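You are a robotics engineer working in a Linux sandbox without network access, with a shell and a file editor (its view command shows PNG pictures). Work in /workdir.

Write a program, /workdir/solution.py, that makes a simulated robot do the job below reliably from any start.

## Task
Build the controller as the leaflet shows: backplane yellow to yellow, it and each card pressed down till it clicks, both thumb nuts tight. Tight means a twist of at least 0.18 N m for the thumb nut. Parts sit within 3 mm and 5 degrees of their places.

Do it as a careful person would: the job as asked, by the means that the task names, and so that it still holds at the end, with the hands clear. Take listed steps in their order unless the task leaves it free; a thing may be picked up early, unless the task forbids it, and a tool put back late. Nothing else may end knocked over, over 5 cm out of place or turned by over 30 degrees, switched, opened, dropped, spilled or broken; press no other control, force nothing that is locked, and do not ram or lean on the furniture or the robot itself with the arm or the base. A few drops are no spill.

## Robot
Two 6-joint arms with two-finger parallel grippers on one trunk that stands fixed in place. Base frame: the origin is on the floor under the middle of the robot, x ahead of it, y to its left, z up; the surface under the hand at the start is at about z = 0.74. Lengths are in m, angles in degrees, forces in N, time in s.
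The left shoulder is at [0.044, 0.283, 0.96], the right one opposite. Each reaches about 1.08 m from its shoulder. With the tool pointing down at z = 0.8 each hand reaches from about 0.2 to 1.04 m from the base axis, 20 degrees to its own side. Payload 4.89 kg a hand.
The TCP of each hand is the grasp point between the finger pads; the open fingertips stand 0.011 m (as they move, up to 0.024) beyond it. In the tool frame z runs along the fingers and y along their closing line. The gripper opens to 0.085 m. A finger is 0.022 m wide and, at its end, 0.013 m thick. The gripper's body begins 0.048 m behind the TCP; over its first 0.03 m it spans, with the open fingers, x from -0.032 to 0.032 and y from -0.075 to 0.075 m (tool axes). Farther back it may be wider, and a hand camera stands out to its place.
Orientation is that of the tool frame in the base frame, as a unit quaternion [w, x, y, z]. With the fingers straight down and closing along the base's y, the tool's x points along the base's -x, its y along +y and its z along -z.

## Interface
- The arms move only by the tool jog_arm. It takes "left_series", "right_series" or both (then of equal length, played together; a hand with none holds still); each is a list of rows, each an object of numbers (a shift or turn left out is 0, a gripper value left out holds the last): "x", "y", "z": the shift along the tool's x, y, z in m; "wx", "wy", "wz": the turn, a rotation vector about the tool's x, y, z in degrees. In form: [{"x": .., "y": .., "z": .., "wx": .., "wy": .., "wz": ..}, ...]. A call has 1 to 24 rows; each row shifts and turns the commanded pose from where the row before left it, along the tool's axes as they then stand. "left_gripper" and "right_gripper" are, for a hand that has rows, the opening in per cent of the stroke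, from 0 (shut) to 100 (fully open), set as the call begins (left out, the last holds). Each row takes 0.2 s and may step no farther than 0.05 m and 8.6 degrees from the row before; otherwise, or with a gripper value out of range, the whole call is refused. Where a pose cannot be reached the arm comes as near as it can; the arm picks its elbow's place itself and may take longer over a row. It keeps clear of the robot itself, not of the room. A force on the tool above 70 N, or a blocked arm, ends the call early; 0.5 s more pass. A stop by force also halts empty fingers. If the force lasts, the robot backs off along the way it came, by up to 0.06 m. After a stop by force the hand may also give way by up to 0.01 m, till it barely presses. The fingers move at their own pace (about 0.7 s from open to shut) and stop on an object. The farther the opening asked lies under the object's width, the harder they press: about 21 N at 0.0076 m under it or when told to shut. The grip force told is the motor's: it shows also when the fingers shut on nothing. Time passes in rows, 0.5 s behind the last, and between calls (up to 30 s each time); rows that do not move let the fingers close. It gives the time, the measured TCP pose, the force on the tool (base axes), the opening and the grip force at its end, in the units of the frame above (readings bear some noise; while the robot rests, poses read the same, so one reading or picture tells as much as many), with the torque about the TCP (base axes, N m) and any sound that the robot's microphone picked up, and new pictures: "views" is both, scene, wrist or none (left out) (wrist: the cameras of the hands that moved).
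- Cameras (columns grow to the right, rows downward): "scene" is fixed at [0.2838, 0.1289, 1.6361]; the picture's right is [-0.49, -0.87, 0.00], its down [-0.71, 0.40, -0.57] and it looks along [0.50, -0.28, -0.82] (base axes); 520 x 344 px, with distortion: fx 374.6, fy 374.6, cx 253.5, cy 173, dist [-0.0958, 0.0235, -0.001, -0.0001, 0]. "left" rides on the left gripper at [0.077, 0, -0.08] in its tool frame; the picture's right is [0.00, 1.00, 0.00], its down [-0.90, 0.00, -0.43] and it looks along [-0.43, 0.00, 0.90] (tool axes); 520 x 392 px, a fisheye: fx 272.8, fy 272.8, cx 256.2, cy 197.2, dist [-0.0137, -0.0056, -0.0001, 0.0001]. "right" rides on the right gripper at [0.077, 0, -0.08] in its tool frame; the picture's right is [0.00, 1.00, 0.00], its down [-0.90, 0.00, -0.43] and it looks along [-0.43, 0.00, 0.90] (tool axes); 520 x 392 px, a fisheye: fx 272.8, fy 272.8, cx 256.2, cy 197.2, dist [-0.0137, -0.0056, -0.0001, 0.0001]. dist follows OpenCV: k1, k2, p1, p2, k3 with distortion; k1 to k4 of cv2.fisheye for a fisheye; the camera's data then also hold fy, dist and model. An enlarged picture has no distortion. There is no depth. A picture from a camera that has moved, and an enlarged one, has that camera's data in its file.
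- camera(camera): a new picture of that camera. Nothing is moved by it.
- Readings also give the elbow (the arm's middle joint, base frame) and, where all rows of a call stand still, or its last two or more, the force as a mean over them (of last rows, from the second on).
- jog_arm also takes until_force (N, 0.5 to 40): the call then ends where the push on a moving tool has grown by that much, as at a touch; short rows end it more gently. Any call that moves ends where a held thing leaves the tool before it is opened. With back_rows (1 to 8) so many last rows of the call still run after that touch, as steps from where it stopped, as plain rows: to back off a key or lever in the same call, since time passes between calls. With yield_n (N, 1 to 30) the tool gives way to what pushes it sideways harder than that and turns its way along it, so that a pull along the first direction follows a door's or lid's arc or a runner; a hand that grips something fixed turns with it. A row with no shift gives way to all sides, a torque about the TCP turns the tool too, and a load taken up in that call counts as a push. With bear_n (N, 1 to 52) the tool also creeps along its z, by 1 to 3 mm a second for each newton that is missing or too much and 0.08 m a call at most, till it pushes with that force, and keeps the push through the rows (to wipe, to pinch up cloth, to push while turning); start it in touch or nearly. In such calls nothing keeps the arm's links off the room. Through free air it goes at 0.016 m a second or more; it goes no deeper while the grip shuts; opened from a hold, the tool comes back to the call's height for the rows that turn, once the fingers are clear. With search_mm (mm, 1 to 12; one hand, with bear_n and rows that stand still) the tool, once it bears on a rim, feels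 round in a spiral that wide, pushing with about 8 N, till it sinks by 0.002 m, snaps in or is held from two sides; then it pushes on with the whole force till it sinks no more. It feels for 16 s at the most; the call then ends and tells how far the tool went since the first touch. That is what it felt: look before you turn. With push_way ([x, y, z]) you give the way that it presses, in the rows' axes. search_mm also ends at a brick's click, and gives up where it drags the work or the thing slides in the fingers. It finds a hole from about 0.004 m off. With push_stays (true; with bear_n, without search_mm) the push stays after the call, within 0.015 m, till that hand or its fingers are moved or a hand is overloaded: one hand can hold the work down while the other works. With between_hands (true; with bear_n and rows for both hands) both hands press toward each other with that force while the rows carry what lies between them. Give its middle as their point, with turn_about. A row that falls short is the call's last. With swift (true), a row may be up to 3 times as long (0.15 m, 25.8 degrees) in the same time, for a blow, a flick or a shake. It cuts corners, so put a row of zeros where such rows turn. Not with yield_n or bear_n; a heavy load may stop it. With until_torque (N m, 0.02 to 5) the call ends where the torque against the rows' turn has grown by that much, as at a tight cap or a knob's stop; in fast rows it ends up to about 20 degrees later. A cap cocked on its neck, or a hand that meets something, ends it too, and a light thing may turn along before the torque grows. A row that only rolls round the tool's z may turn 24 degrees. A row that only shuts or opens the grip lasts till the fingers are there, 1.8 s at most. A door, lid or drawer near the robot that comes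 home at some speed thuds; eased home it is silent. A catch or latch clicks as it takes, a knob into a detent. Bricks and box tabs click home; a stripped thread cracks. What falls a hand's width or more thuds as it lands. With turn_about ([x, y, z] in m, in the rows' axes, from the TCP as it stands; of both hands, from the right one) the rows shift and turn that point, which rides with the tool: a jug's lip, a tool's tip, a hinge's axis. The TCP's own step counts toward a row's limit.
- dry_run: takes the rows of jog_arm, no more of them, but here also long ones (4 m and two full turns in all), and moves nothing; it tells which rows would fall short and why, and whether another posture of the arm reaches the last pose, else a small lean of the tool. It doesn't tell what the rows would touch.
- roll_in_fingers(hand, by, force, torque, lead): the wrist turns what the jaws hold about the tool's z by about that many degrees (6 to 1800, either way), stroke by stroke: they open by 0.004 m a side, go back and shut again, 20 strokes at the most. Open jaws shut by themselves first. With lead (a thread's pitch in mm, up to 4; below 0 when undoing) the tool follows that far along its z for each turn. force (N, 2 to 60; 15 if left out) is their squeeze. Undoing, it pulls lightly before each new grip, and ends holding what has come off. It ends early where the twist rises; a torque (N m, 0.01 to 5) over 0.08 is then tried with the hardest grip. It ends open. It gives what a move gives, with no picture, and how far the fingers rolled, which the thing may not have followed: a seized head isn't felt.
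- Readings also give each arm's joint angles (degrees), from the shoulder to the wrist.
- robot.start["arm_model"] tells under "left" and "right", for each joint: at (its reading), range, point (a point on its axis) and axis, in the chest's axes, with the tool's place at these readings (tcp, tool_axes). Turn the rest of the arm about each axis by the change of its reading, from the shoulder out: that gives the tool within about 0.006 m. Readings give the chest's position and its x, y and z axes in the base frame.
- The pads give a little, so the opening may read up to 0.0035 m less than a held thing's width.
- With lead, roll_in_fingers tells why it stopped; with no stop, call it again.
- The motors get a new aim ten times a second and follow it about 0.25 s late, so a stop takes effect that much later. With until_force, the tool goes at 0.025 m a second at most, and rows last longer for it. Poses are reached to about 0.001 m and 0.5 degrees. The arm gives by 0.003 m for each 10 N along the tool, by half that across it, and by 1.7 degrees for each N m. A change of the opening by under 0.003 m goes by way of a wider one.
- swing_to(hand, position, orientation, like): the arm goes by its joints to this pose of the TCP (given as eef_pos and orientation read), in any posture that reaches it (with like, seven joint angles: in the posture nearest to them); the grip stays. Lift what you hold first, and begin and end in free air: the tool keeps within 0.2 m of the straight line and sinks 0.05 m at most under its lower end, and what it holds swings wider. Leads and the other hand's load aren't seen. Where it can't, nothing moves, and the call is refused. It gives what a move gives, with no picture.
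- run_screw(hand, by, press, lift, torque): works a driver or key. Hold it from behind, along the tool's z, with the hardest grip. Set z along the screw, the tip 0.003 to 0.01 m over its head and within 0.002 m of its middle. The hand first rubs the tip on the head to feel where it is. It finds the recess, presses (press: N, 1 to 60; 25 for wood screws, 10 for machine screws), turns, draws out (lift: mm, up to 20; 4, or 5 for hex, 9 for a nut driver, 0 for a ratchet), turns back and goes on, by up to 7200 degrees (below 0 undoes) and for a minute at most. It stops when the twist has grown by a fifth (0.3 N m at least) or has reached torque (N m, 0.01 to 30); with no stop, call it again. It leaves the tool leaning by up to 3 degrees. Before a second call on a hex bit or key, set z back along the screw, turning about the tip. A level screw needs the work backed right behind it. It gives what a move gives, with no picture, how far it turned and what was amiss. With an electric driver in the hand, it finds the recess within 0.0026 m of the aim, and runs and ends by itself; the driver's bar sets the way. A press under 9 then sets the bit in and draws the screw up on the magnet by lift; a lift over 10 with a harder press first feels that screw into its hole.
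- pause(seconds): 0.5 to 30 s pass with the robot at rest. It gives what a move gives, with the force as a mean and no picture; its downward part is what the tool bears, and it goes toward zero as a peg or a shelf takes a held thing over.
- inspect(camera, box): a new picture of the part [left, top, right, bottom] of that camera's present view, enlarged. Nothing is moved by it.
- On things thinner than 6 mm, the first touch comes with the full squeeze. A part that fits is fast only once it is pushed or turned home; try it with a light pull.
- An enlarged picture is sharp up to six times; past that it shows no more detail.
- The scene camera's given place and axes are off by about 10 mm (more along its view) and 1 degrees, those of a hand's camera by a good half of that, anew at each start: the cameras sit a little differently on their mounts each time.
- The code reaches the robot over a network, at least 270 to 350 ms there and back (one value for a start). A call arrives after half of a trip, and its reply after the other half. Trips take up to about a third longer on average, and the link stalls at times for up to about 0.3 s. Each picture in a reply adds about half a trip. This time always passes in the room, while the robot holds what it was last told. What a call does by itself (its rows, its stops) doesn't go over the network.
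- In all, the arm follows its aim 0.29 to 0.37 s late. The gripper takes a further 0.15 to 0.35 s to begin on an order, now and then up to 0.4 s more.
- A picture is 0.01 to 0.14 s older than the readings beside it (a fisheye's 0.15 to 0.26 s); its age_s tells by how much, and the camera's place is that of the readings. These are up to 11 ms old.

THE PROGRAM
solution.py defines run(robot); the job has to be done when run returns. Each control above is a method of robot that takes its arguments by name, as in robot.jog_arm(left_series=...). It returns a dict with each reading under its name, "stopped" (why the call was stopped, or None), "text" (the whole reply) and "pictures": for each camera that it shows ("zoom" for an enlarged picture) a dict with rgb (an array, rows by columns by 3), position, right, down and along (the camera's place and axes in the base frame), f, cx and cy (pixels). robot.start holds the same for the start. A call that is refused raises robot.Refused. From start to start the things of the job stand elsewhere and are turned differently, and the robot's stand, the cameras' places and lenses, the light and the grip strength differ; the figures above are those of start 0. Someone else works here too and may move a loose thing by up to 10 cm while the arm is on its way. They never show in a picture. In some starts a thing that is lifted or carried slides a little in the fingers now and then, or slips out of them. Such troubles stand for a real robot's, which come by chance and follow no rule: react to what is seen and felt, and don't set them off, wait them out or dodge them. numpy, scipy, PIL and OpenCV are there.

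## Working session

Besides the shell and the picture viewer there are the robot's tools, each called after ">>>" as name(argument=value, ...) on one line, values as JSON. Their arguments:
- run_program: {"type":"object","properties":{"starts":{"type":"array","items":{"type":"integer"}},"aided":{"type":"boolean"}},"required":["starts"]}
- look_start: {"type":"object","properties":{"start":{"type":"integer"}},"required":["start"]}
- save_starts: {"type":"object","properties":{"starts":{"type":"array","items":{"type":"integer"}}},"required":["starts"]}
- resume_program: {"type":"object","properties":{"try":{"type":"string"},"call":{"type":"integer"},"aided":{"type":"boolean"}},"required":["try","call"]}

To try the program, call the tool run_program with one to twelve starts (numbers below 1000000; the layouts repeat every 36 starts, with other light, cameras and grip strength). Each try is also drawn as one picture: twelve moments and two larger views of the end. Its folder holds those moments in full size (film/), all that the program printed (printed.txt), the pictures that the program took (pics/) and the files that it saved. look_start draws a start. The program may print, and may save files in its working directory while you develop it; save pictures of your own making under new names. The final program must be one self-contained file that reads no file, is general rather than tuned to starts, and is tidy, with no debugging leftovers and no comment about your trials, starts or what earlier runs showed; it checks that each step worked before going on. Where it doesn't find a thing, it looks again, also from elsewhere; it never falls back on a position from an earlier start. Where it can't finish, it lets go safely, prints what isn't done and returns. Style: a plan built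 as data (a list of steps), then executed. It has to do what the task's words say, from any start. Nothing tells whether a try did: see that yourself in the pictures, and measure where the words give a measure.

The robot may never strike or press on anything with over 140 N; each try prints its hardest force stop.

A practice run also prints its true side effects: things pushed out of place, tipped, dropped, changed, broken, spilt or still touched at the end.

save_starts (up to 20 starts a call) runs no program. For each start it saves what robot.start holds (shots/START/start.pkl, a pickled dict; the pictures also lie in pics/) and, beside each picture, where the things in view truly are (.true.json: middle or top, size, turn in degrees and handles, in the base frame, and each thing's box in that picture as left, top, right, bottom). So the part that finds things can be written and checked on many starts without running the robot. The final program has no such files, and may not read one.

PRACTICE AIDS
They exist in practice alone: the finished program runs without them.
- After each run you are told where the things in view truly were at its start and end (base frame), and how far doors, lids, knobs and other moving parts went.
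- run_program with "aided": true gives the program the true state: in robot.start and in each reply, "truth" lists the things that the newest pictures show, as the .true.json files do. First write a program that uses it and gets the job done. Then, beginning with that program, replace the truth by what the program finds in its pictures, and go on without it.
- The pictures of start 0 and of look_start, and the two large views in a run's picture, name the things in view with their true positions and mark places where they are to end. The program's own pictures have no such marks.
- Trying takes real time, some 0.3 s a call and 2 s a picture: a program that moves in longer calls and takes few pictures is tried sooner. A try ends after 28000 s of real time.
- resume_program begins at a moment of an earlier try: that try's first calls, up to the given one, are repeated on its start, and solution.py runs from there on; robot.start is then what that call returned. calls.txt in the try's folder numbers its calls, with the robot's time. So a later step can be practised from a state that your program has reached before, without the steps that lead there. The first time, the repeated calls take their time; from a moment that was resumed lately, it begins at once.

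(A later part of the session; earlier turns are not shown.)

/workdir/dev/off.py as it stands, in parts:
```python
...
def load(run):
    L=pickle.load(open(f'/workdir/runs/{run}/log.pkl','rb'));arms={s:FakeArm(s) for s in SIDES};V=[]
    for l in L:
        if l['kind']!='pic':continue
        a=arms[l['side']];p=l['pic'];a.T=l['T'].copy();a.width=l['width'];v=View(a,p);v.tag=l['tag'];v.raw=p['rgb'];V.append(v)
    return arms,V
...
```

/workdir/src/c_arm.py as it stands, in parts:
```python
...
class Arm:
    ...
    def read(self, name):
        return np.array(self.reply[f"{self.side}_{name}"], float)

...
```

```bash
cd /workdir && cat src/f_plan.py src/g_bench.py
```

```text
# ---------------------------------------------------------------- the plan

@dataclass(frozen=True)
class Hold:
    """How a kind of thing is gripped."""
    grips: tuple        # x, y, z of the fingertips and yaw of the tool in the thing's frame
    width: float        # of the thing there
    opening: float      # of the fingers as they come
    release: float      # of the fingers as they go
    rise: float         # the way straight up that frees the thing
    lean: int           # the most that the tool may lean about its closing line
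    spins: tuple = (0,)  # yaws that leave the thing as it was


@dataclass(frozen=True)
class Step:
    """A part and its seat in the cage."""
    name: str
    shape: Shape
    hold: Hold
    x: float
    z: float
    entry: float        # the height over the seat at which it begins to slide in
    finish: str         # "click", "rest" or "screw"

    @property
    def lean(self):
        return 0 if self.finish == "screw" else self.hold.lean


def either_way(*points):
    return tuple((*point, yaw) for point in points for yaw in (90, -90))


BY_CONNECTORS = Hold(either_way((0, -2, 2.8)), 38.3, 43, 43, 95, 25)
BY_CARD_HANDLE = Hold(either_way((0, 0, 75)), 12.2, 26, 15.5, 90, 40)
BY_FAN_HANDLE = Hold(either_way((0, 0, 82)), 11.9, 26, 16, 95, 35)
BY_FILTER_SIDE = Hold(either_way((0, 24, 81), (0, -24, 81)), 7.9, 26, 12, 95, 35)
ACROSS_BAR = Hold(((-28, 0, 1, 0), (-50, 0, 1, 0)), 18.2, 30, 28, 25, 30, (0, 180))
ACROSS_NUT = Hold(((0, 0, 1.5, 0),), 26.6, 42, 40, 25, 50, tuple(range(0, 360, 20)))
BY_RAIL = Hold(tuple((x, y, 44, yaw) for x in (-14, 14) for y in (-52.2, 52.2) for yaw in (0, 180)),
               11.6, 28, 28, 25, 25)

PLAN = [
    Step("backplane", BACKPLANE, BY_CONNECTORS, -28, 11, 4, "click"),
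    *(Step(f"{name} card", CARDS[name], BY_CARD_HANDLE, slot, 14.5, 38, "click")
      for name, slot in zip(("red", "blue", "white", "green", "green", "yellow"), CARD_SLOTS)),
    Step("air filter", FILTER, BY_FILTER_SIDE, FILTER_SLOT, 8, 51, "rest"),
    Step("fan cassette", FAN, BY_FAN_HANDLE, FAN_SLOT, 8, 51, "rest"),
    Step("retaining bar", BAR, ACROSS_BAR, 0, 102, 16, "rest"),
    *(Step("thumb nut", NUT, ACROSS_NUT, x, 118, 0, "screw") for x in (-STUD, STUD)),
]


# ---------------------------------------------------------------- the bench

ON_TABLE = (5, 5, 0.7, 0.15, 0.15, 3)
RAKE_GAP = 8


def cells(points):
    """The indices in the maps of the bench of these points."""
    index = np.rint((points[..., :2] - BENCH[0, 0]) / CELL).astype(int)
    return tuple(np.moveaxis(np.clip(index, 0, np.array(BENCH.shape[:2]) - 1), -1, 0))


def block(thing, margin=0):
    """A solid block around the thing."""
    return Thing(thing.name, Shape([thing.shape.bounds + [[-margin], [margin]]], spacing=400), thing.place)


def covered(things):
    """A map of the table under the things."""
    mask = np.zeros(BENCH.shape[:2], np.uint8)
    for thing in things:
        rows, columns = cells(apply(thing.place, corners(thing.shape.bounds)))
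        cv2.fillConvexPoly(mask, cv2.convexHull(np.c_[columns, rows].astype(np.int32)), 1)
    return mask > 0


def footprint(shape, inset=0):
    (x0, y0, _), (x1, y1, _) = shape.bounds + [[inset], [-inset]]
    return np.array(spots(np.linspace(x0, x1, 9), np.linspace(y0, y1, 3), 0))


def grasp_of(grip, lean, width):
    """The tool's pose with the lowest corner of the fingertips at the height of the grip."""
    x, y, z, yaw = grip
    c, s = np.cos(np.radians(lean)), abs(np.sin(np.radians(lean)))
    return pose(x, y, z + max(9 * c + 7 * s, 5 * c + 11 * s), yaw) @ DOWN @ turn(y=lean) @ pose(z=9 - fingertip(width))


@dataclass
class Move:
    """A way to take a thing to a goal: "carry" it, "drag" it in the grip or "rake" it with open fingers."""
    manner: str
    thing: Thing
    hold: Hold
    side: str
    spin: float
    grasp: np.ndarray
    effort: float
    goal: np.ndarray = None


class Bench:
    """What lies where, and how it can be reached."""

    def __init__(self):
        self.cage = Thing("cage", CAGE)
        self.parts = [Thing(step.name, step.shape, step=step) for step in PLAN]
        self.sought = [self.cage, Thing("card rack", LOADED_RACK), Thing("cassette stand", LOADED_STAND),
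                       *(part for part in self.parts if part.shape in (BACKPLANE, BAR, NUT))]
        self.things, self.wall, self.table = [], [], None
        self.caution = 0

    def others(self, *things):
        return [other for other in self.things + self.wall if other not in things]

    def loose(self):
        return [thing for thing in self.things if thing.step and not thing.holder]

    def to_do(self):
        return [part for part in self.parts if part.holder is not self.cage]

    @contextlib.contextmanager
    def supposing(self, thing, place, without=()):
        before = thing.pose, self.things
        thing.pose, self.things = place, [other for other in self.things if other not in without]
        try:
            yield
        finally:
            thing.pose, self.things = before

    # ---- seeing

    def find(self, views, thing):
        """Searches the table for the thing. Tells whether it is there."""
        own = [part for part in self.things if part.holder is thing]
        others, before = self.others(thing, *own, *self.wall), thing.pose
        for score, thing.pose in search(views, thing.shape, others):
            if score > 0.6 and clearance(thing.shape.boxes, thing.pose, others) > -8:
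                fit(views, {thing: ON_TABLE}, others + own + [thing], (7, 5, 4, 3, 2, 2))
                if recognised(views, thing, others + own + [thing]):
                    return True
        thing.pose = before
        return False

    def survey(self, views):
        """Looks for all that is still sought, and maps the table once all is found."""
        for thing in list(self.sought):
            if self.find(views, thing):
                self.sought.remove(thing)
                self.things.append(thing)
                if thing.shape is LOADED_RACK:
                    self.unpack(views, thing, RACK, RACK_SLOTS, list(CARDS.values()), (0, 180))
                elif thing.shape is LOADED_STAND:
                    self.unpack(views, thing, STAND, STAND_SLOTS, (FAN, FILTER), (0,))
        if not self.sought:
            self.map_table(views)

    def unpack(self, views, holder, empty, slots, kinds, spins):
        """Tells by their colours which parts stand in the holder's slots, and which way they face."""
        parts = [part for part in self.parts if part.shape in kinds]
        places, trials = [pose(slot, 0, HOLDER_FLOOR) for slot in slots], []
        for holder.pose in [holder.pose @ pose(yaw=spin) for spin in spins]:
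            matches = np.array([[colour_match(views, replace(part, pose=place, holder=holder), self.things)
                                 for place in places] for part in parts])
            rows, columns = linear_sum_assignment(matches, maximize=True)
            trials.append((matches[rows, columns].sum(), holder.pose, columns))
        _, holder.pose, columns = max(trials, key=lambda trial: trial[0])
        holder.shape = empty
        for part, column in zip(parts, columns):
            part.pose, part.holder = places[column], holder
        self.things += parts

    def map_table(self, views):
        """Maps the free table, and takes whatever stands behind it, such as the leaflet, for a sloping wall."""
        blocks = [block(thing, 10) for thing in self.things]
        bare = bench_map(views, blocks, 0, lambda view, pixels: sample(view.likeness("bare"), pixels) - 0.4)
        foreign = cv2.morphologyEx((bare < 0).astype(np.uint8), cv2.MORPH_OPEN, np.ones((3, 3)))
        _, labels, stats, _ = cv2.connectedComponentsWithStats(foreign)
        foreign = (labels > 0) & (stats[labels, cv2.CC_STAT_AREA] > 250)
        labels = cv2.connectedComponents((~foreign).astype(np.uint8), connectivity=4)[1]
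        begun = np.cumsum((bare > 0.3) | covered(self.things), axis=0) > 0
        self.table = (labels == labels[cells(self.cage.pose[:3, 3])]) & begun
        inland = cv2.erode(self.table.astype(np.uint8), np.ones((1, 21)))
        behind = foreign & (np.cumsum(inland, axis=0) > 60)
        front = np.where(behind, BENCH[..., 0], 1400).min(0).reshape(-1, 10).min(1)
        usual = median_filter(front, 5)
        boxes = [box((x + back, x + 300), (y, y + 10 * CELL), (0, top))
                 for x, y in zip(np.clip(front, usual - 15, usual), BENCH[0, ::10, 1])
                 for back, top in ((-4, 50), (25, 130), (70, 270))]
        self.wall = [Thing("wall", Shape(boxes, spacing=400), pose(z=TABLE))]

    # ---- reaching

    def fits(self, move, place, opening, things):
        """Whether the arm can hold the thing at that place. In a slot or a seat the hand has less room."""
        T = place @ move.grasp
        room = (3 + self.caution,) * 2 if place[2, 3] < TABLE + 3 else (-1.5, 3)
        return (all(posture(move.side, raised(T, up)).possible(self.caution) for up in (0, move.hold.rise))
                and has_room(move.side, T, opening, things, *room))

    def takes(self, thing, hold, lean, things, manner="carry"):
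        """The ways to grip the thing where it lies, the easiest first."""
        moves = []
        for side, spin, grip, angle in itertools.product(SIDES, hold.spins, hold.grips, range(-lean, lean + 1, 5)):
            grasp = grasp_of(grip, angle, hold.width)
            effort = abs(angle) + 0.4 * abs(grip[0]) + strain(side, thing.place @ pose(yaw=spin) @ grasp, hold.rise)
            if effort < np.inf:
                moves.append(Move(manner, thing, hold, side, spin, grasp, effort))
        return (move for move in sorted(moves, key=lambda move: move.effort)
                if self.fits(move, thing.place @ pose(yaw=move.spin), hold.opening, things))

    def easiest(self, takes, goal, things):
        """The easiest move that begins with one of the takes and ends at the goal."""
        moves = [replace(take, goal=end, effort=take.effort + strain(take.side, end @ take.grasp, take.hold.rise))
                 for take in takes for end in (goal @ pose(yaw=spin) for spin in take.hold.spins)]
        return next((move for move in sorted(moves, key=lambda move: move.effort)
                     if move.effort < np.inf and self.fits(move, move.goal, move.hold.release, things)), None)

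    def seat(self, part):
        return self.cage.pose @ pose(part.step.x, 0, part.step.z)

    def route(self, part, later=False):
        """The move that takes the part straight to its seat, now or later, when the cage is full."""
        things = self.others(part)
        full = [Thing("cage", FULL_CAGE, self.cage.pose)] if later and part is not self.parts[0] else []
        takes = self.takes(part, part.step.hold, part.step.lean, things + full)
        return self.easiest(takes, self.seat(part), things)

    def can_take(self, part):
        return any(self.takes(part, part.step.hold, part.step.hold.lean, self.others(part)))

    def can_seat(self, part):
        if part.holder:
            return bool(self.route(part))
        seated, hold = replace(part, pose=self.seat(part)), replace(part.step.hold, opening=part.step.hold.release)
        return any(self.takes(seated, hold, part.step.lean, self.others(part)))

    def out_of_reach(self, likely=None):
        """A part that cannot be got at or got into its seat with the cage where it is."""
        for part in sorted(self.to_do(), key=lambda part: part is not likely):
            if not (self.can_seat(part) and (part not in self.loose() or self.can_take(part) or self.raking(part))):
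                return part
        return None

    # ---- making room

    def staging(self, part, keep_free=()):
        """The move that lays a loose part on a free spot from which it can go straight to its seat."""
        things = self.others(part) + list(keep_free)
        takes = list(itertools.islice(self.takes(part, part.step.hold, part.step.hold.lean, self.others(part)), 8))
        room = cv2.distanceTransform((self.table & ~covered(things)).astype(np.uint8), cv2.DIST_L2, 3) * CELL
        middles, candidates = BENCH[::6, ::6].reshape(-1, 2), []
        reach = np.min([np.linalg.norm(middles - shoulder[:2], axis=1) for shoulder in SHOULDER.values()], 0)
        effort = np.linalg.norm(middles - part.pose[:2, 3], axis=1) + 4 * np.maximum(0, reach - 820)
        for yaw in range(0, part.step.hold.spins[1:2] and part.step.hold.spins[1] or 360, 20) if takes else ():
            free = room[cells(middles[:, None] + apply(pose(yaw=yaw), footprint(part.shape))[:, :2])].min(1)
            candidates += [(effort[k] + 12 * max(0, 55 - free[k]), *middles[k], yaw)
                           for k in np.flatnonzero((free > 24) & (reach < 900))]
        for _, x, y, yaw in sorted(candidates)[:800]:
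            move = self.easiest(takes, pose(x, y, TABLE, yaw), things)
            if move:
                with self.supposing(part, move.goal):
                    if keep_free or self.route(part, later=True):
                        return move
        return None

    def raking(self, part):
        """The move that pulls the bar across the table, with the open fingers behind it, to where it can be gripped."""
        things = self.others(part)
        for way in (1, -1) if part.shape is BAR else ():
            hold = Hold(either_way((0, -(20 + RAKE_GAP) * way, 1.5)), STROKE, STROKE, STROKE, 25, 40)
            takes = list(itertools.islice(self.takes(part, hold, hold.lean, things, "rake"), 6))
            for pull, skew in itertools.product(range(20, 160, 12), (0, 0.25, -0.25, 0.5, -0.5)) if takes else ():
                track = [part.pose @ pose(skew * far, way * far) for far in (pull / 2, pull, pull + RAKE_GAP)]
                if min(clearance(BAR.boxes, place, things) for place in track[:2]) < 6:
                    continue
                with self.supposing(part, track[1]):
                    move = self.can_take(part) and self.easiest(takes, track[2], things)
                if move:
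                    return move
        return None

    def dragging(self):
        """The next move toward a place of the cage that serves: its drag, or that of a part out of its way."""
        cage, loose = self.cage, self.loose()
        fixed = [thing for thing in self.others(cage, *loose) if thing.holder is not cage]
        solid = block(cage)
        least = min(8.0, clearance(solid.shape.boxes, cage.pose, fixed) - 1)
        shifts, likely = sorted(itertools.product(range(-160, 161, 20), repeat=2), key=norm)[1:], None
        for overhang, shift in itertools.product((-10, 25), shifts):
            track = [replace(solid, pose=pose(*np.multiply(shift, share)) @ cage.pose) for share in (1, 0.7, 0.4, 0.1)]
            if (not self.table[cells(apply(track[0].pose, footprint(CAGE, overhang)))].all()
                    or min(clearance(solid.shape.boxes, on.pose, fixed) for on in track) < least):
                continue
            blocking = [part for part in loose if clearance(part.shape.boxes, part.pose, track)
                        < min(18, clearance(part.shape.boxes, part.pose, [solid]) - 1)]
            with self.supposing(cage, track[0].pose, without=blocking):
                likely = self.out_of_reach(likely)
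            if likely:
                continue
            takes = self.takes(cage, BY_RAIL, BY_RAIL.lean, self.others(cage), "drag")
            move = self.easiest(takes, track[0].pose, fixed)
            move = move and blocking and self.staging(blocking[0], track) or not blocking and move
            if move:
                return move
        return None

    def preparation(self):
        """The next move that has to be made before the cage is filled, if any. It leaves some reach to spare."""
        self.caution = 4
        moves = (self.staging(part) or self.raking(part) for part in self.loose() if not self.route(part, later=True))
        move = self.out_of_reach() and self.dragging() or next(filter(None, moves), None)
        self.caution = 0
        return move
```

```bash
cd /workdir && cat dev/common.py dev/off.py dev/plan_all.py dev/why.py dev/e5.py tools/build.py tools/logpics.py tools/mont.py
```

```text
import pickle
LOG=[]
def save(): pickle.dump(LOG,open('log.pkl','wb'))
def Z(n,cx=256,cy=197): return [cx-n//2,cy-n//2,cx+n//2,cy+n//2]
def brief(a,tag=''):
    r=a.reply
    extra=[l[:150] for l in r['text'].split('\n') if not l.startswith(('time','left_','right_','chest','left joints','right joints','stopped in'))]
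    print(tag,'t',r['time'],'cmd',a.T[:3,3].round(1),'d',offset(a.T,a.measured)[:3].round(1),'F',a.force,'T',a.read('wrist_torque'),'w',round(a.width,1),'STOP' if r['stopped'] else '',*extra)
def shot(a,box=None,tag='',cam=None):
    cam=cam or a.side
    r=a.robot.camera(camera=cam) if box is None else a.robot.inspect(camera=cam,box=[int(b) for b in box])
    LOG.append(dict(kind='pic',side=a.side,tag=tag,T=a.T.copy(),p=a.T[:3,3]/1000,R=a.T[:3,:3].copy(),width=a.width,pic=r['pictures']['zoom' if box is not None else cam]));save()
"""offline helpers: exec this"""
import pickle,sys,glob,json,time
for f in sorted(glob.glob('/workdir/src/[a-y]*.py')): exec(compile(open(f).read(),f,'exec'))
np.set_printoptions(suppress=True,precision=2,linewidth=170)
sys.path.insert(0,'/workdir/tools')
from mont import mont
class FakeArm:
    def __init__(s,side): s.side=side;s.mount=MOUNT.copy();s.T=pose(520,480 if side=='left' else -480,1050)@DOWN;s.width=85
    place=property(lambda s:s.T)
def load(run):
    L=pickle.load(open(f'/workdir/runs/{run}/log.pkl','rb'));arms={s:FakeArm(s) for s in SIDES};V=[]
    for l in L:
        if l['kind']!='pic':continue
        a=arms[l['side']];p=l['pic'];a.T=l['T'].copy();a.width=l['width'];v=View(a,p);v.tag=l['tag'];v.raw=p['rgb'];V.append(v)
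    return arms,V
def layout(n):
    T={}
    for f in glob.glob(f'/workdir/shots/{n%36}/pics/*.true.json'):
        for t in json.load(open(f))['things']:
            c=np.array(t['centre'])*1000;T[(t['name'],round(c[0]),round(c[1]))]=pose(c[0],c[1],round(t['foot_top_z'][0]*1000),t['yaw'])
    W={}
    for (k,_,_),p in T.items(): W.setdefault(k.replace(' plug-in card',''),[]).append(p)
    return W
def draw(view,shown,things,scale=1,gamma=1):
    im=cv2.resize(view.raw[:,:,::-1],None,fx=scale,fy=scale,interpolation=cv2.INTER_CUBIC).copy()
    if gamma!=1: im=(255*(im/255.)**gamma).astype('uint8')
    for t in shown:
        P=apply(view.frame_of(t),t.shape.pieces);P=(P[:,:1]+(P[:,1:]-P[:,:1])*np.linspace(0,1,3)[:,None]).reshape(-1,3)
        P=P[view.clear(P,things)]
        for u in (view.project(P)+.5)*scale-.5:
            if 0<=u[0]<im.shape[1]-1 and 0<=u[1]<im.shape[0]-1: im[int(u[1]+.5),int(u[0]+.5)]=(255,0,255)
    return im
def bench_of(n):
    """a Bench at the true poses of layout n"""
    W=layout(n);b=Bench();b.sought=[]
    b.cage.pose=W['card cage'][0]
    rack=Thing('card rack',RACK,pose(*(W['white'][0][:2,3]+W['blue'][0][:2,3])/2,740,-90));stand=Thing('stand',STAND,pose(*(W['fan cassette'][0][:2,3]+W['air filter'][0][:2,3])/2,740,-90))
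    for p in b.parts:
        p.pose=W[p.name.replace(' card','')].pop()
        if p.shape in (FAN,FILTER): p.hand_to(stand)
        elif 'card' in p.name: p.hand_to(rack);p.pose[1,3]=0
    b.things=[b.cage,rack,stand]+b.parts;b.rack=rack
    return b
def mapim(b,tag,extra=()):
    im=np.dstack([b.table*150]*3).astype('uint8')
    for w in b.wall:
        for bx in w.shape.boxes[::3]: im[covered([Thing('',Shape([bx]),pose())])]=(0,0,200)
    im[covered(extra)]=(255,160,0);im[covered(b.things)]=(0,200,0)
    im=im[::-1,::-1].copy();cv2.putText(im,str(tag),(4,220),0,.5,(0,255,255));return im
exec(open('/workdir/dev/off.py').read())
import os
def prepared(n):
    b=bench_of(n);f=f'/workdir/dev/map{n}.pkl'
    if os.path.exists(f):
        m=pickle.load(open(f,'rb'));b.table=m['table'];b.wall=[Thing('wall',Shape(w,spacing=400),pose(z=TABLE)) for w in m['wall']]
    else:
        x,y=b.rack.pose[:2,3];b.table=(BENCH[...,0]>x-150)&(BENCH[...,1]<y+280)&(BENCH[...,1]>y-900)
        b.wall=[Thing('wall',Shape([box((x+290+k,x+600),(-400,150),(0,t)) for k,t in ((-4,50),(25,130),(70,270))],spacing=400),pose(z=TABLE))];b.table&=~covered(b.wall)
    return b
def desc(m):
    T=m.thing.place@pose(yaw=m.spin)@m.grasp;lean=round(180-tilt_of(T))
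    return f"{m.side[0]}{lean or ''}"
def simulate(n,b=None):
    b=b or prepared(n);t0=time.time();out=[];was=[]
    def do(m):
        was.append(block(m.thing))
        out.append(f"{m.manner} {m.thing.name.split()[-1]} {desc(m)} {(m.goal-m.thing.pose)[:2,3].round()}")
        m.thing.pose=m.goal@pose(yaw=-m.spin)
        if m.manner=='rake': m.thing.pose[:2,3]-=8*(lambda d:d/norm(d))((m.goal-was[-1].pose)[:2,3])
    for k in range(10):
        m=b.preparation()
        if not m:break
        do(m)
    im=mapim(b,n,was);seq=[]
    for p in b.parts:
        m=b.route(p)
        seq.append(desc(m) if m else 'NONE')
        p.pose,p.holder=pose(p.step.x,0,p.step.z),b.cage
    print(n,'; '.join(out),'|',' '.join(seq),f'{time.time()-t0:.0f}s',flush=True);cv2.imwrite(f'/tmp/p{n:02}.png',im)
if __name__=='__main__':
    for n in eval(sys.argv[1]): simulate(n)
import sys;__name__='x'
exec(open('/workdir/dev/plan_all.py').read())
def why(side,T,opening,things,rise):
    p=posture(side,T);q=posture(side,raised(T,rise))
    w=lambda B,F:min(((round(clearance(B,F,[t])),t.name) for t in things+[BENCH_TOP]))
    return f"spare {p.spare:.0f}/{q.spare:.0f} roll {p.roll:.0f} hand {w(hand_boxes(opening),T)} fing {w(finger_boxes(opening),T)} wrist {w(wrist_boxes(side,T),np.eye(4))}"


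def run(robot):
    LOG.append(dict(kind='truth',truth=truth_of(robot)))
    A={s:Arm(robot,s) for s in SIDES};R,L=A['right'],A['left']
    park={'left':pose(520,480,1050)@DOWN,'right':pose(520,-480,1050)@DOWN}
    L.move(park['left'],rest=2);shot(L,Z(340),'fing')
    for y in (-260,-520):
        R.move(pose(760,y,1050)@DOWN,rest=2);shot(R,None,'survey')
    R.move(park['right'],rest=2);shot(R,Z(340),'fing')
    for y in (260,0):
        L.move(pose(760,y,1050)@DOWN,rest=2);shot(L,None,'survey')
def truth_of(robot):
    out={}
    t=robot.start['truth']; t=t['things'] if isinstance(t,dict) else t
    for k in t: out.setdefault(k['name'],[]).append(k)
    return out
import sys,glob
parts=sorted(glob.glob('/workdir/src/*.py'))
extra=sys.argv[1:]
if extra: parts=[p for p in parts if not p.endswith('z_run.py')]
open('/workdir/solution.py','w').write((''.join(open(p).read() for p in parts+extra)).rstrip()+'\n')
import sys,pickle,cv2
sys.path.insert(0,'/workdir/tools')
from mont import mont
L=pickle.load(open(sys.argv[1]+'/log.pkl','rb'))
P=[l for l in L if l['kind']=='pic']
idx=[int(a) for a in sys.argv[5:]] or range(len(P))
ims=[]
for i in idx:
    im=P[i]['pic']['rgb'][:,:,::-1].copy(); cv2.putText(im,str(i)+' '+P[i]['tag'],(4,16),0,0.5,(0,255,255),1); ims.append(im)
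mont(ims,sys.argv[2],int(sys.argv[3]),float(sys.argv[4]))
print(len(P))
import sys,cv2,numpy as np
def mont(files,out,cols=3,scale=1.0):
    ims=[cv2.imread(f) if isinstance(f,str) else f for f in files]
    if scale!=1: ims=[cv2.resize(i,None,fx=scale,fy=scale,interpolation=cv2.INTER_AREA if scale<1 else cv2.INTER_CUBIC) for i in ims]
    h=max(i.shape[0] for i in ims); w=max(i.shape[1] for i in ims)
    rows=(len(ims)+cols-1)//cols
    M=np.zeros((rows*h,cols*w,3),np.uint8)
    for k,i in enumerate(ims):
        M[k//cols*h:k//cols*h+i.shape[0],k%cols*w:k%cols*w+i.shape[1]]=i
    cv2.imwrite(out,M)
if __name__=='__main__':
    mont(sys.argv[4:],sys.argv[1],int(sys.argv[2]),float(sys.argv[3]))
```

View /workdir/start0/pics/000_scene.png

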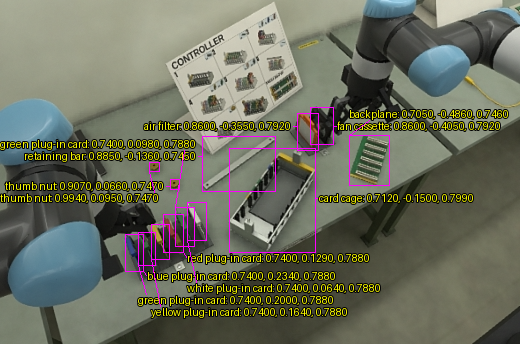

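```bash
cd /workdir && ls runs | tail -30 && ls runs/021_start* -d && cat runs/021_start110/calls.txt | head -20 && python3 - <<'E'
import json,glob
f=glob.glob('/workdir/shots/0/pics/*scene*.true.json')[0]
for t in json.load(open(f))['things'][:3]: print(t)
E
```

```text
006_start0
007_start0
008_start0
009_start0
010_start0
011_start0
012_start0
013_start0
014_start0
015_start0
016_start0
017_start0
018_start0
019_start0
020_start12
020_start2
020_start5
020_start7
021_start110
021_start111
021_start112
021_start116
021_start117
021_start118
021_start126
021_start128
021_start129
021_start131
021_start136
021_start138
runs/021_start110
runs/021_start111
runs/021_start112
runs/021_start116
runs/021_start117
runs/021_start118
runs/021_start126
runs/021_start128
runs/021_start129
runs/021_start131
runs/021_start136
runs/021_start138
1 2.0 s jog_arm
2 2.4 s inspect
3 5.1 s jog_arm
4 5.5 s camera
5 8.2 s jog_arm
6 8.5 s camera
7 11.2 s jog_arm
8 11.6 s inspect
9 14.7 s jog_arm
10 15.1 s camera
11 17.8 s jog_arm
12 18.2 s camera
{'name': 'card cage', 'centre': [0.712, -0.15, 0.799], 'size': [0.26, 0.116, 0.118], 'yaw': 119.0, 'tilt': 0, 'foot_top_z': [0.74, 0.858], 'box': [229, 148, 315, 252]}
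{'name': 'fan cassette', 'centre': [0.86, -0.405, 0.792], 'size': [0.018, 0.1, 0.094], 'yaw': -90.0, 'tilt': 0, 'foot_top_z': [0.745, 0.839], 'box': [310, 107, 333, 144]}
{'name': 'air filter', 'centre': [0.86, -0.355, 0.792], 'size': [0.008, 0.1, 0.094], 'yaw': -90.0, 'tilt': 0, 'foot_top_z': [0.745, 0.839], 'box': [297, 113, 318, 150]}
```

```bash
cd /workdir && grep -h -o "heard.*" runs/*/printed.txt | sort | uniq -c | sort -rn | head; grep -h "twist\|rolled" runs/01[6-9]*/printed.txt | cut -c1-420 | head -8; grep -h -B6 -A3 "snap" runs/015_start0/printed.txt | cut -c1-220 | head -40
```

```text
      2 heard: snap
      1 heard: snap']
      1 heard: pop
roll t 490.1 cmd [652.9 -42.  883.7] d [-1.1 -0.8 -2.8] F [-0.7  0.1 -0.4] T [0.   0.01 0.01] w 40.3  fingers rolled: 1080.0 strokes: 7
['time: 490.1', 'chest position: [0.0006, 0.0007, 0.9609]', 'chest axes: [[1.0, 0.0, 0.0], [0.0, 1.0, 0.0], [0.0, 0.0, 1.0]]', 'fingers rolled: 1080.0', 'strokes: 7'] {'stopped': None, 'time': 490.1, 'chest position': [0.0006, 0.0007, 0.9609], 'chest axes': [[1.0, 0.0, 0.0], [0.0, 1.0, 0.0], [0.0, 0.0, 1.0]], 'fingers rolled': 1080.0, 'strokes': 7, 'pictures': {}}
roll t 552.3 cmd [652.9 -42.  883.7] d [ 0.2  0.1 -3.7] F [ 0.7 -0.9  0.2] T [ 0.03 -0.02  0.  ] w 40.3  fingers rolled: 900.0 strokes: 6
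['time: 552.3', 'chest position: [0.0006, 0.0007, 0.9609]', 'chest axes: [[1.0, 0.0, 0.0], [0.0, 1.0, 0.0], [0.0, 0.0, 1.0]]', 'fingers rolled: 900.0', 'strokes: 6'] {'stopped': None, 'time': 552.3, 'chest position': [0.0006, 0.0007, 0.9609], 'chest axes': [[1.0, 0.0, 0.0], [0.0, 1.0, 0.0], [0.0, 0.0, 1.0]], 'fingers rolled': 900.0, 'strokes': 6, 'pictures': {}}
roll t 622.9 cmd [652.9 -42.  883.7] d [-1.2  0.2 -5.1] F [-0.6  0.6  0.1] T [0.01 0.01 0.01] w 39.9  fingers rolled: 900.0 strokes: 6
['time: 622.9', 'chest position: [0.0006, 0.0007, 0.9609]', 'chest axes: [[1.0, 0.0, 0.0], [0.0, 1.0, 0.0], [0.0, 0.0, 1.0]]', 'fingers rolled: 900.0', 'strokes: 6'] {'stopped': None, 'time': 622.9, 'chest position': [0.0006, 0.0007, 0.9609], 'chest axes': [[1.0, 0.0, 0.0], [0.0, 1.0, 0.0], [0.0, 0.0, 1.0]], 'fingers rolled': 900.0, 'strokes': 6, 'pictures': {}}
roll t 659.6 cmd [651.6 -41.1 878.9] d [ 0.9 -0.5 -2. ] F [0.2 0.  1.1] T [0.01 0.01 0.01] w 40.4 STOP fingers rolled: 245.0 strokes: 5 stopped: the twist at the wrist rose to the torque asked for
{'stopped': 'the twist at the wrist rose to the torque asked for', 'time': 659.6, 'fingers rolled': 245.0, 'strokes': 5, 'pictures': {}}
push t 273.8 cmd [ 721.4 -162.4  789.7] d [-0.8  0.2  0.3] F [-0.1  0.   0.1] T [ 0.01  0.03 -0.02] w 0.0 
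push t 275.4 cmd [ 721.3 -162.3  788.8] d [-0.4  0.3  0. ] F [ 1.2 -0.2  0.5] T [0.01 0.02 0.  ] w 0.0 
push t 276.9 cmd [ 721.3 -162.3  787.8] d [ 0.  -0.5  0.9] F [-0.2  0.6  0.8] T [-0.01 -0.02 -0.01] w 0.0 
push t 278.5 cmd [ 721.3 -162.3  786.8] d [ 0.  -0.5  1.5] F [ 0.1 -0.9  2.4] T [ 0.    0.03 -0.03] w 0.0 
push t 280.0 cmd [ 721.3 -162.3  785.8] d [-0.5 -1.4  1.2] F [-0.8 -1.1  2.8] T [ 0.   -0.01 -0.03] w 0.0  heard: snap
push t 281.6 cmd [ 721.3 -162.3  784.8] d [-0.6 -1.4  2.2] F [-0.5 -1.4  5.2] T [0.05 0.01 0.02] w 0.0 
push t 283.2 cmd [ 721.3 -162.3  783.8] d [-0.6 -1.5  3.2] F [-1.7 -1.3  7. ] T [0.05 0.01 0.02] w 0.0 
push t 284.8 cmd [ 721.3 -162.3  782.8] d [-0.5 -1.5  4.1] F [-2.1 -0.5 10. ] T [0.05 0.06 0.02] w 0.0 
```

```bash
cd /workdir && python3 - <<'E'
exec(open('dev/off.py').read())
s=pickle.load(open('shots/0/start.pkl','rb'))
print(s.keys())
p=s['pictures']['left'];print({k:v for k,v in p.items() if k!='rgb'})
L=pickle.load(open('runs/021_start110/log.pkl','rb'))
print({k:v for k,v in L[1]['pic'].items() if k!='rgb'})
E
```

```text
dict_keys(['stopped', 'text', 'time', 'left_eef_pos', 'left_orientation', 'left_ft_force', 'left_wrist_torque', 'left_width', 'left_finger_force', 'left_joint angles', 'left_elbow', 'right_eef_pos', 'right_orientation', 'right_ft_force', 'right_wrist_torque', 'right_width', 'right_finger_force', 'right_joint angles', 'right_elbow', 'chest position', 'chest axes', 'pictures'])
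{'position': array([0.52, 0.22, 1.18]), 'right': array([-0.,  1., -0.]), 'down': array([0.9 , 0.  , 0.43]), 'along': array([ 0.43, -0.  , -0.9 ]), 'f': 272.8, 'cx': 256.2, 'cy': 197.2, 'fy': 272.8, 'dist': array([-0.01, -0.01, -0.  ,  0.  ]), 'model': 'fisheye', 'age_s': 0.153}
{'position': array([0.44, 0.48, 1.13]), 'right': array([0., 1., 0.]), 'down': array([ 0.9 , -0.  ,  0.43]), 'along': array([ 0.43,  0.  , -0.9 ]), 'f': 295.1, 'cx': 260.2, 'cy': 260.2, 'age_s': 0.204}
```

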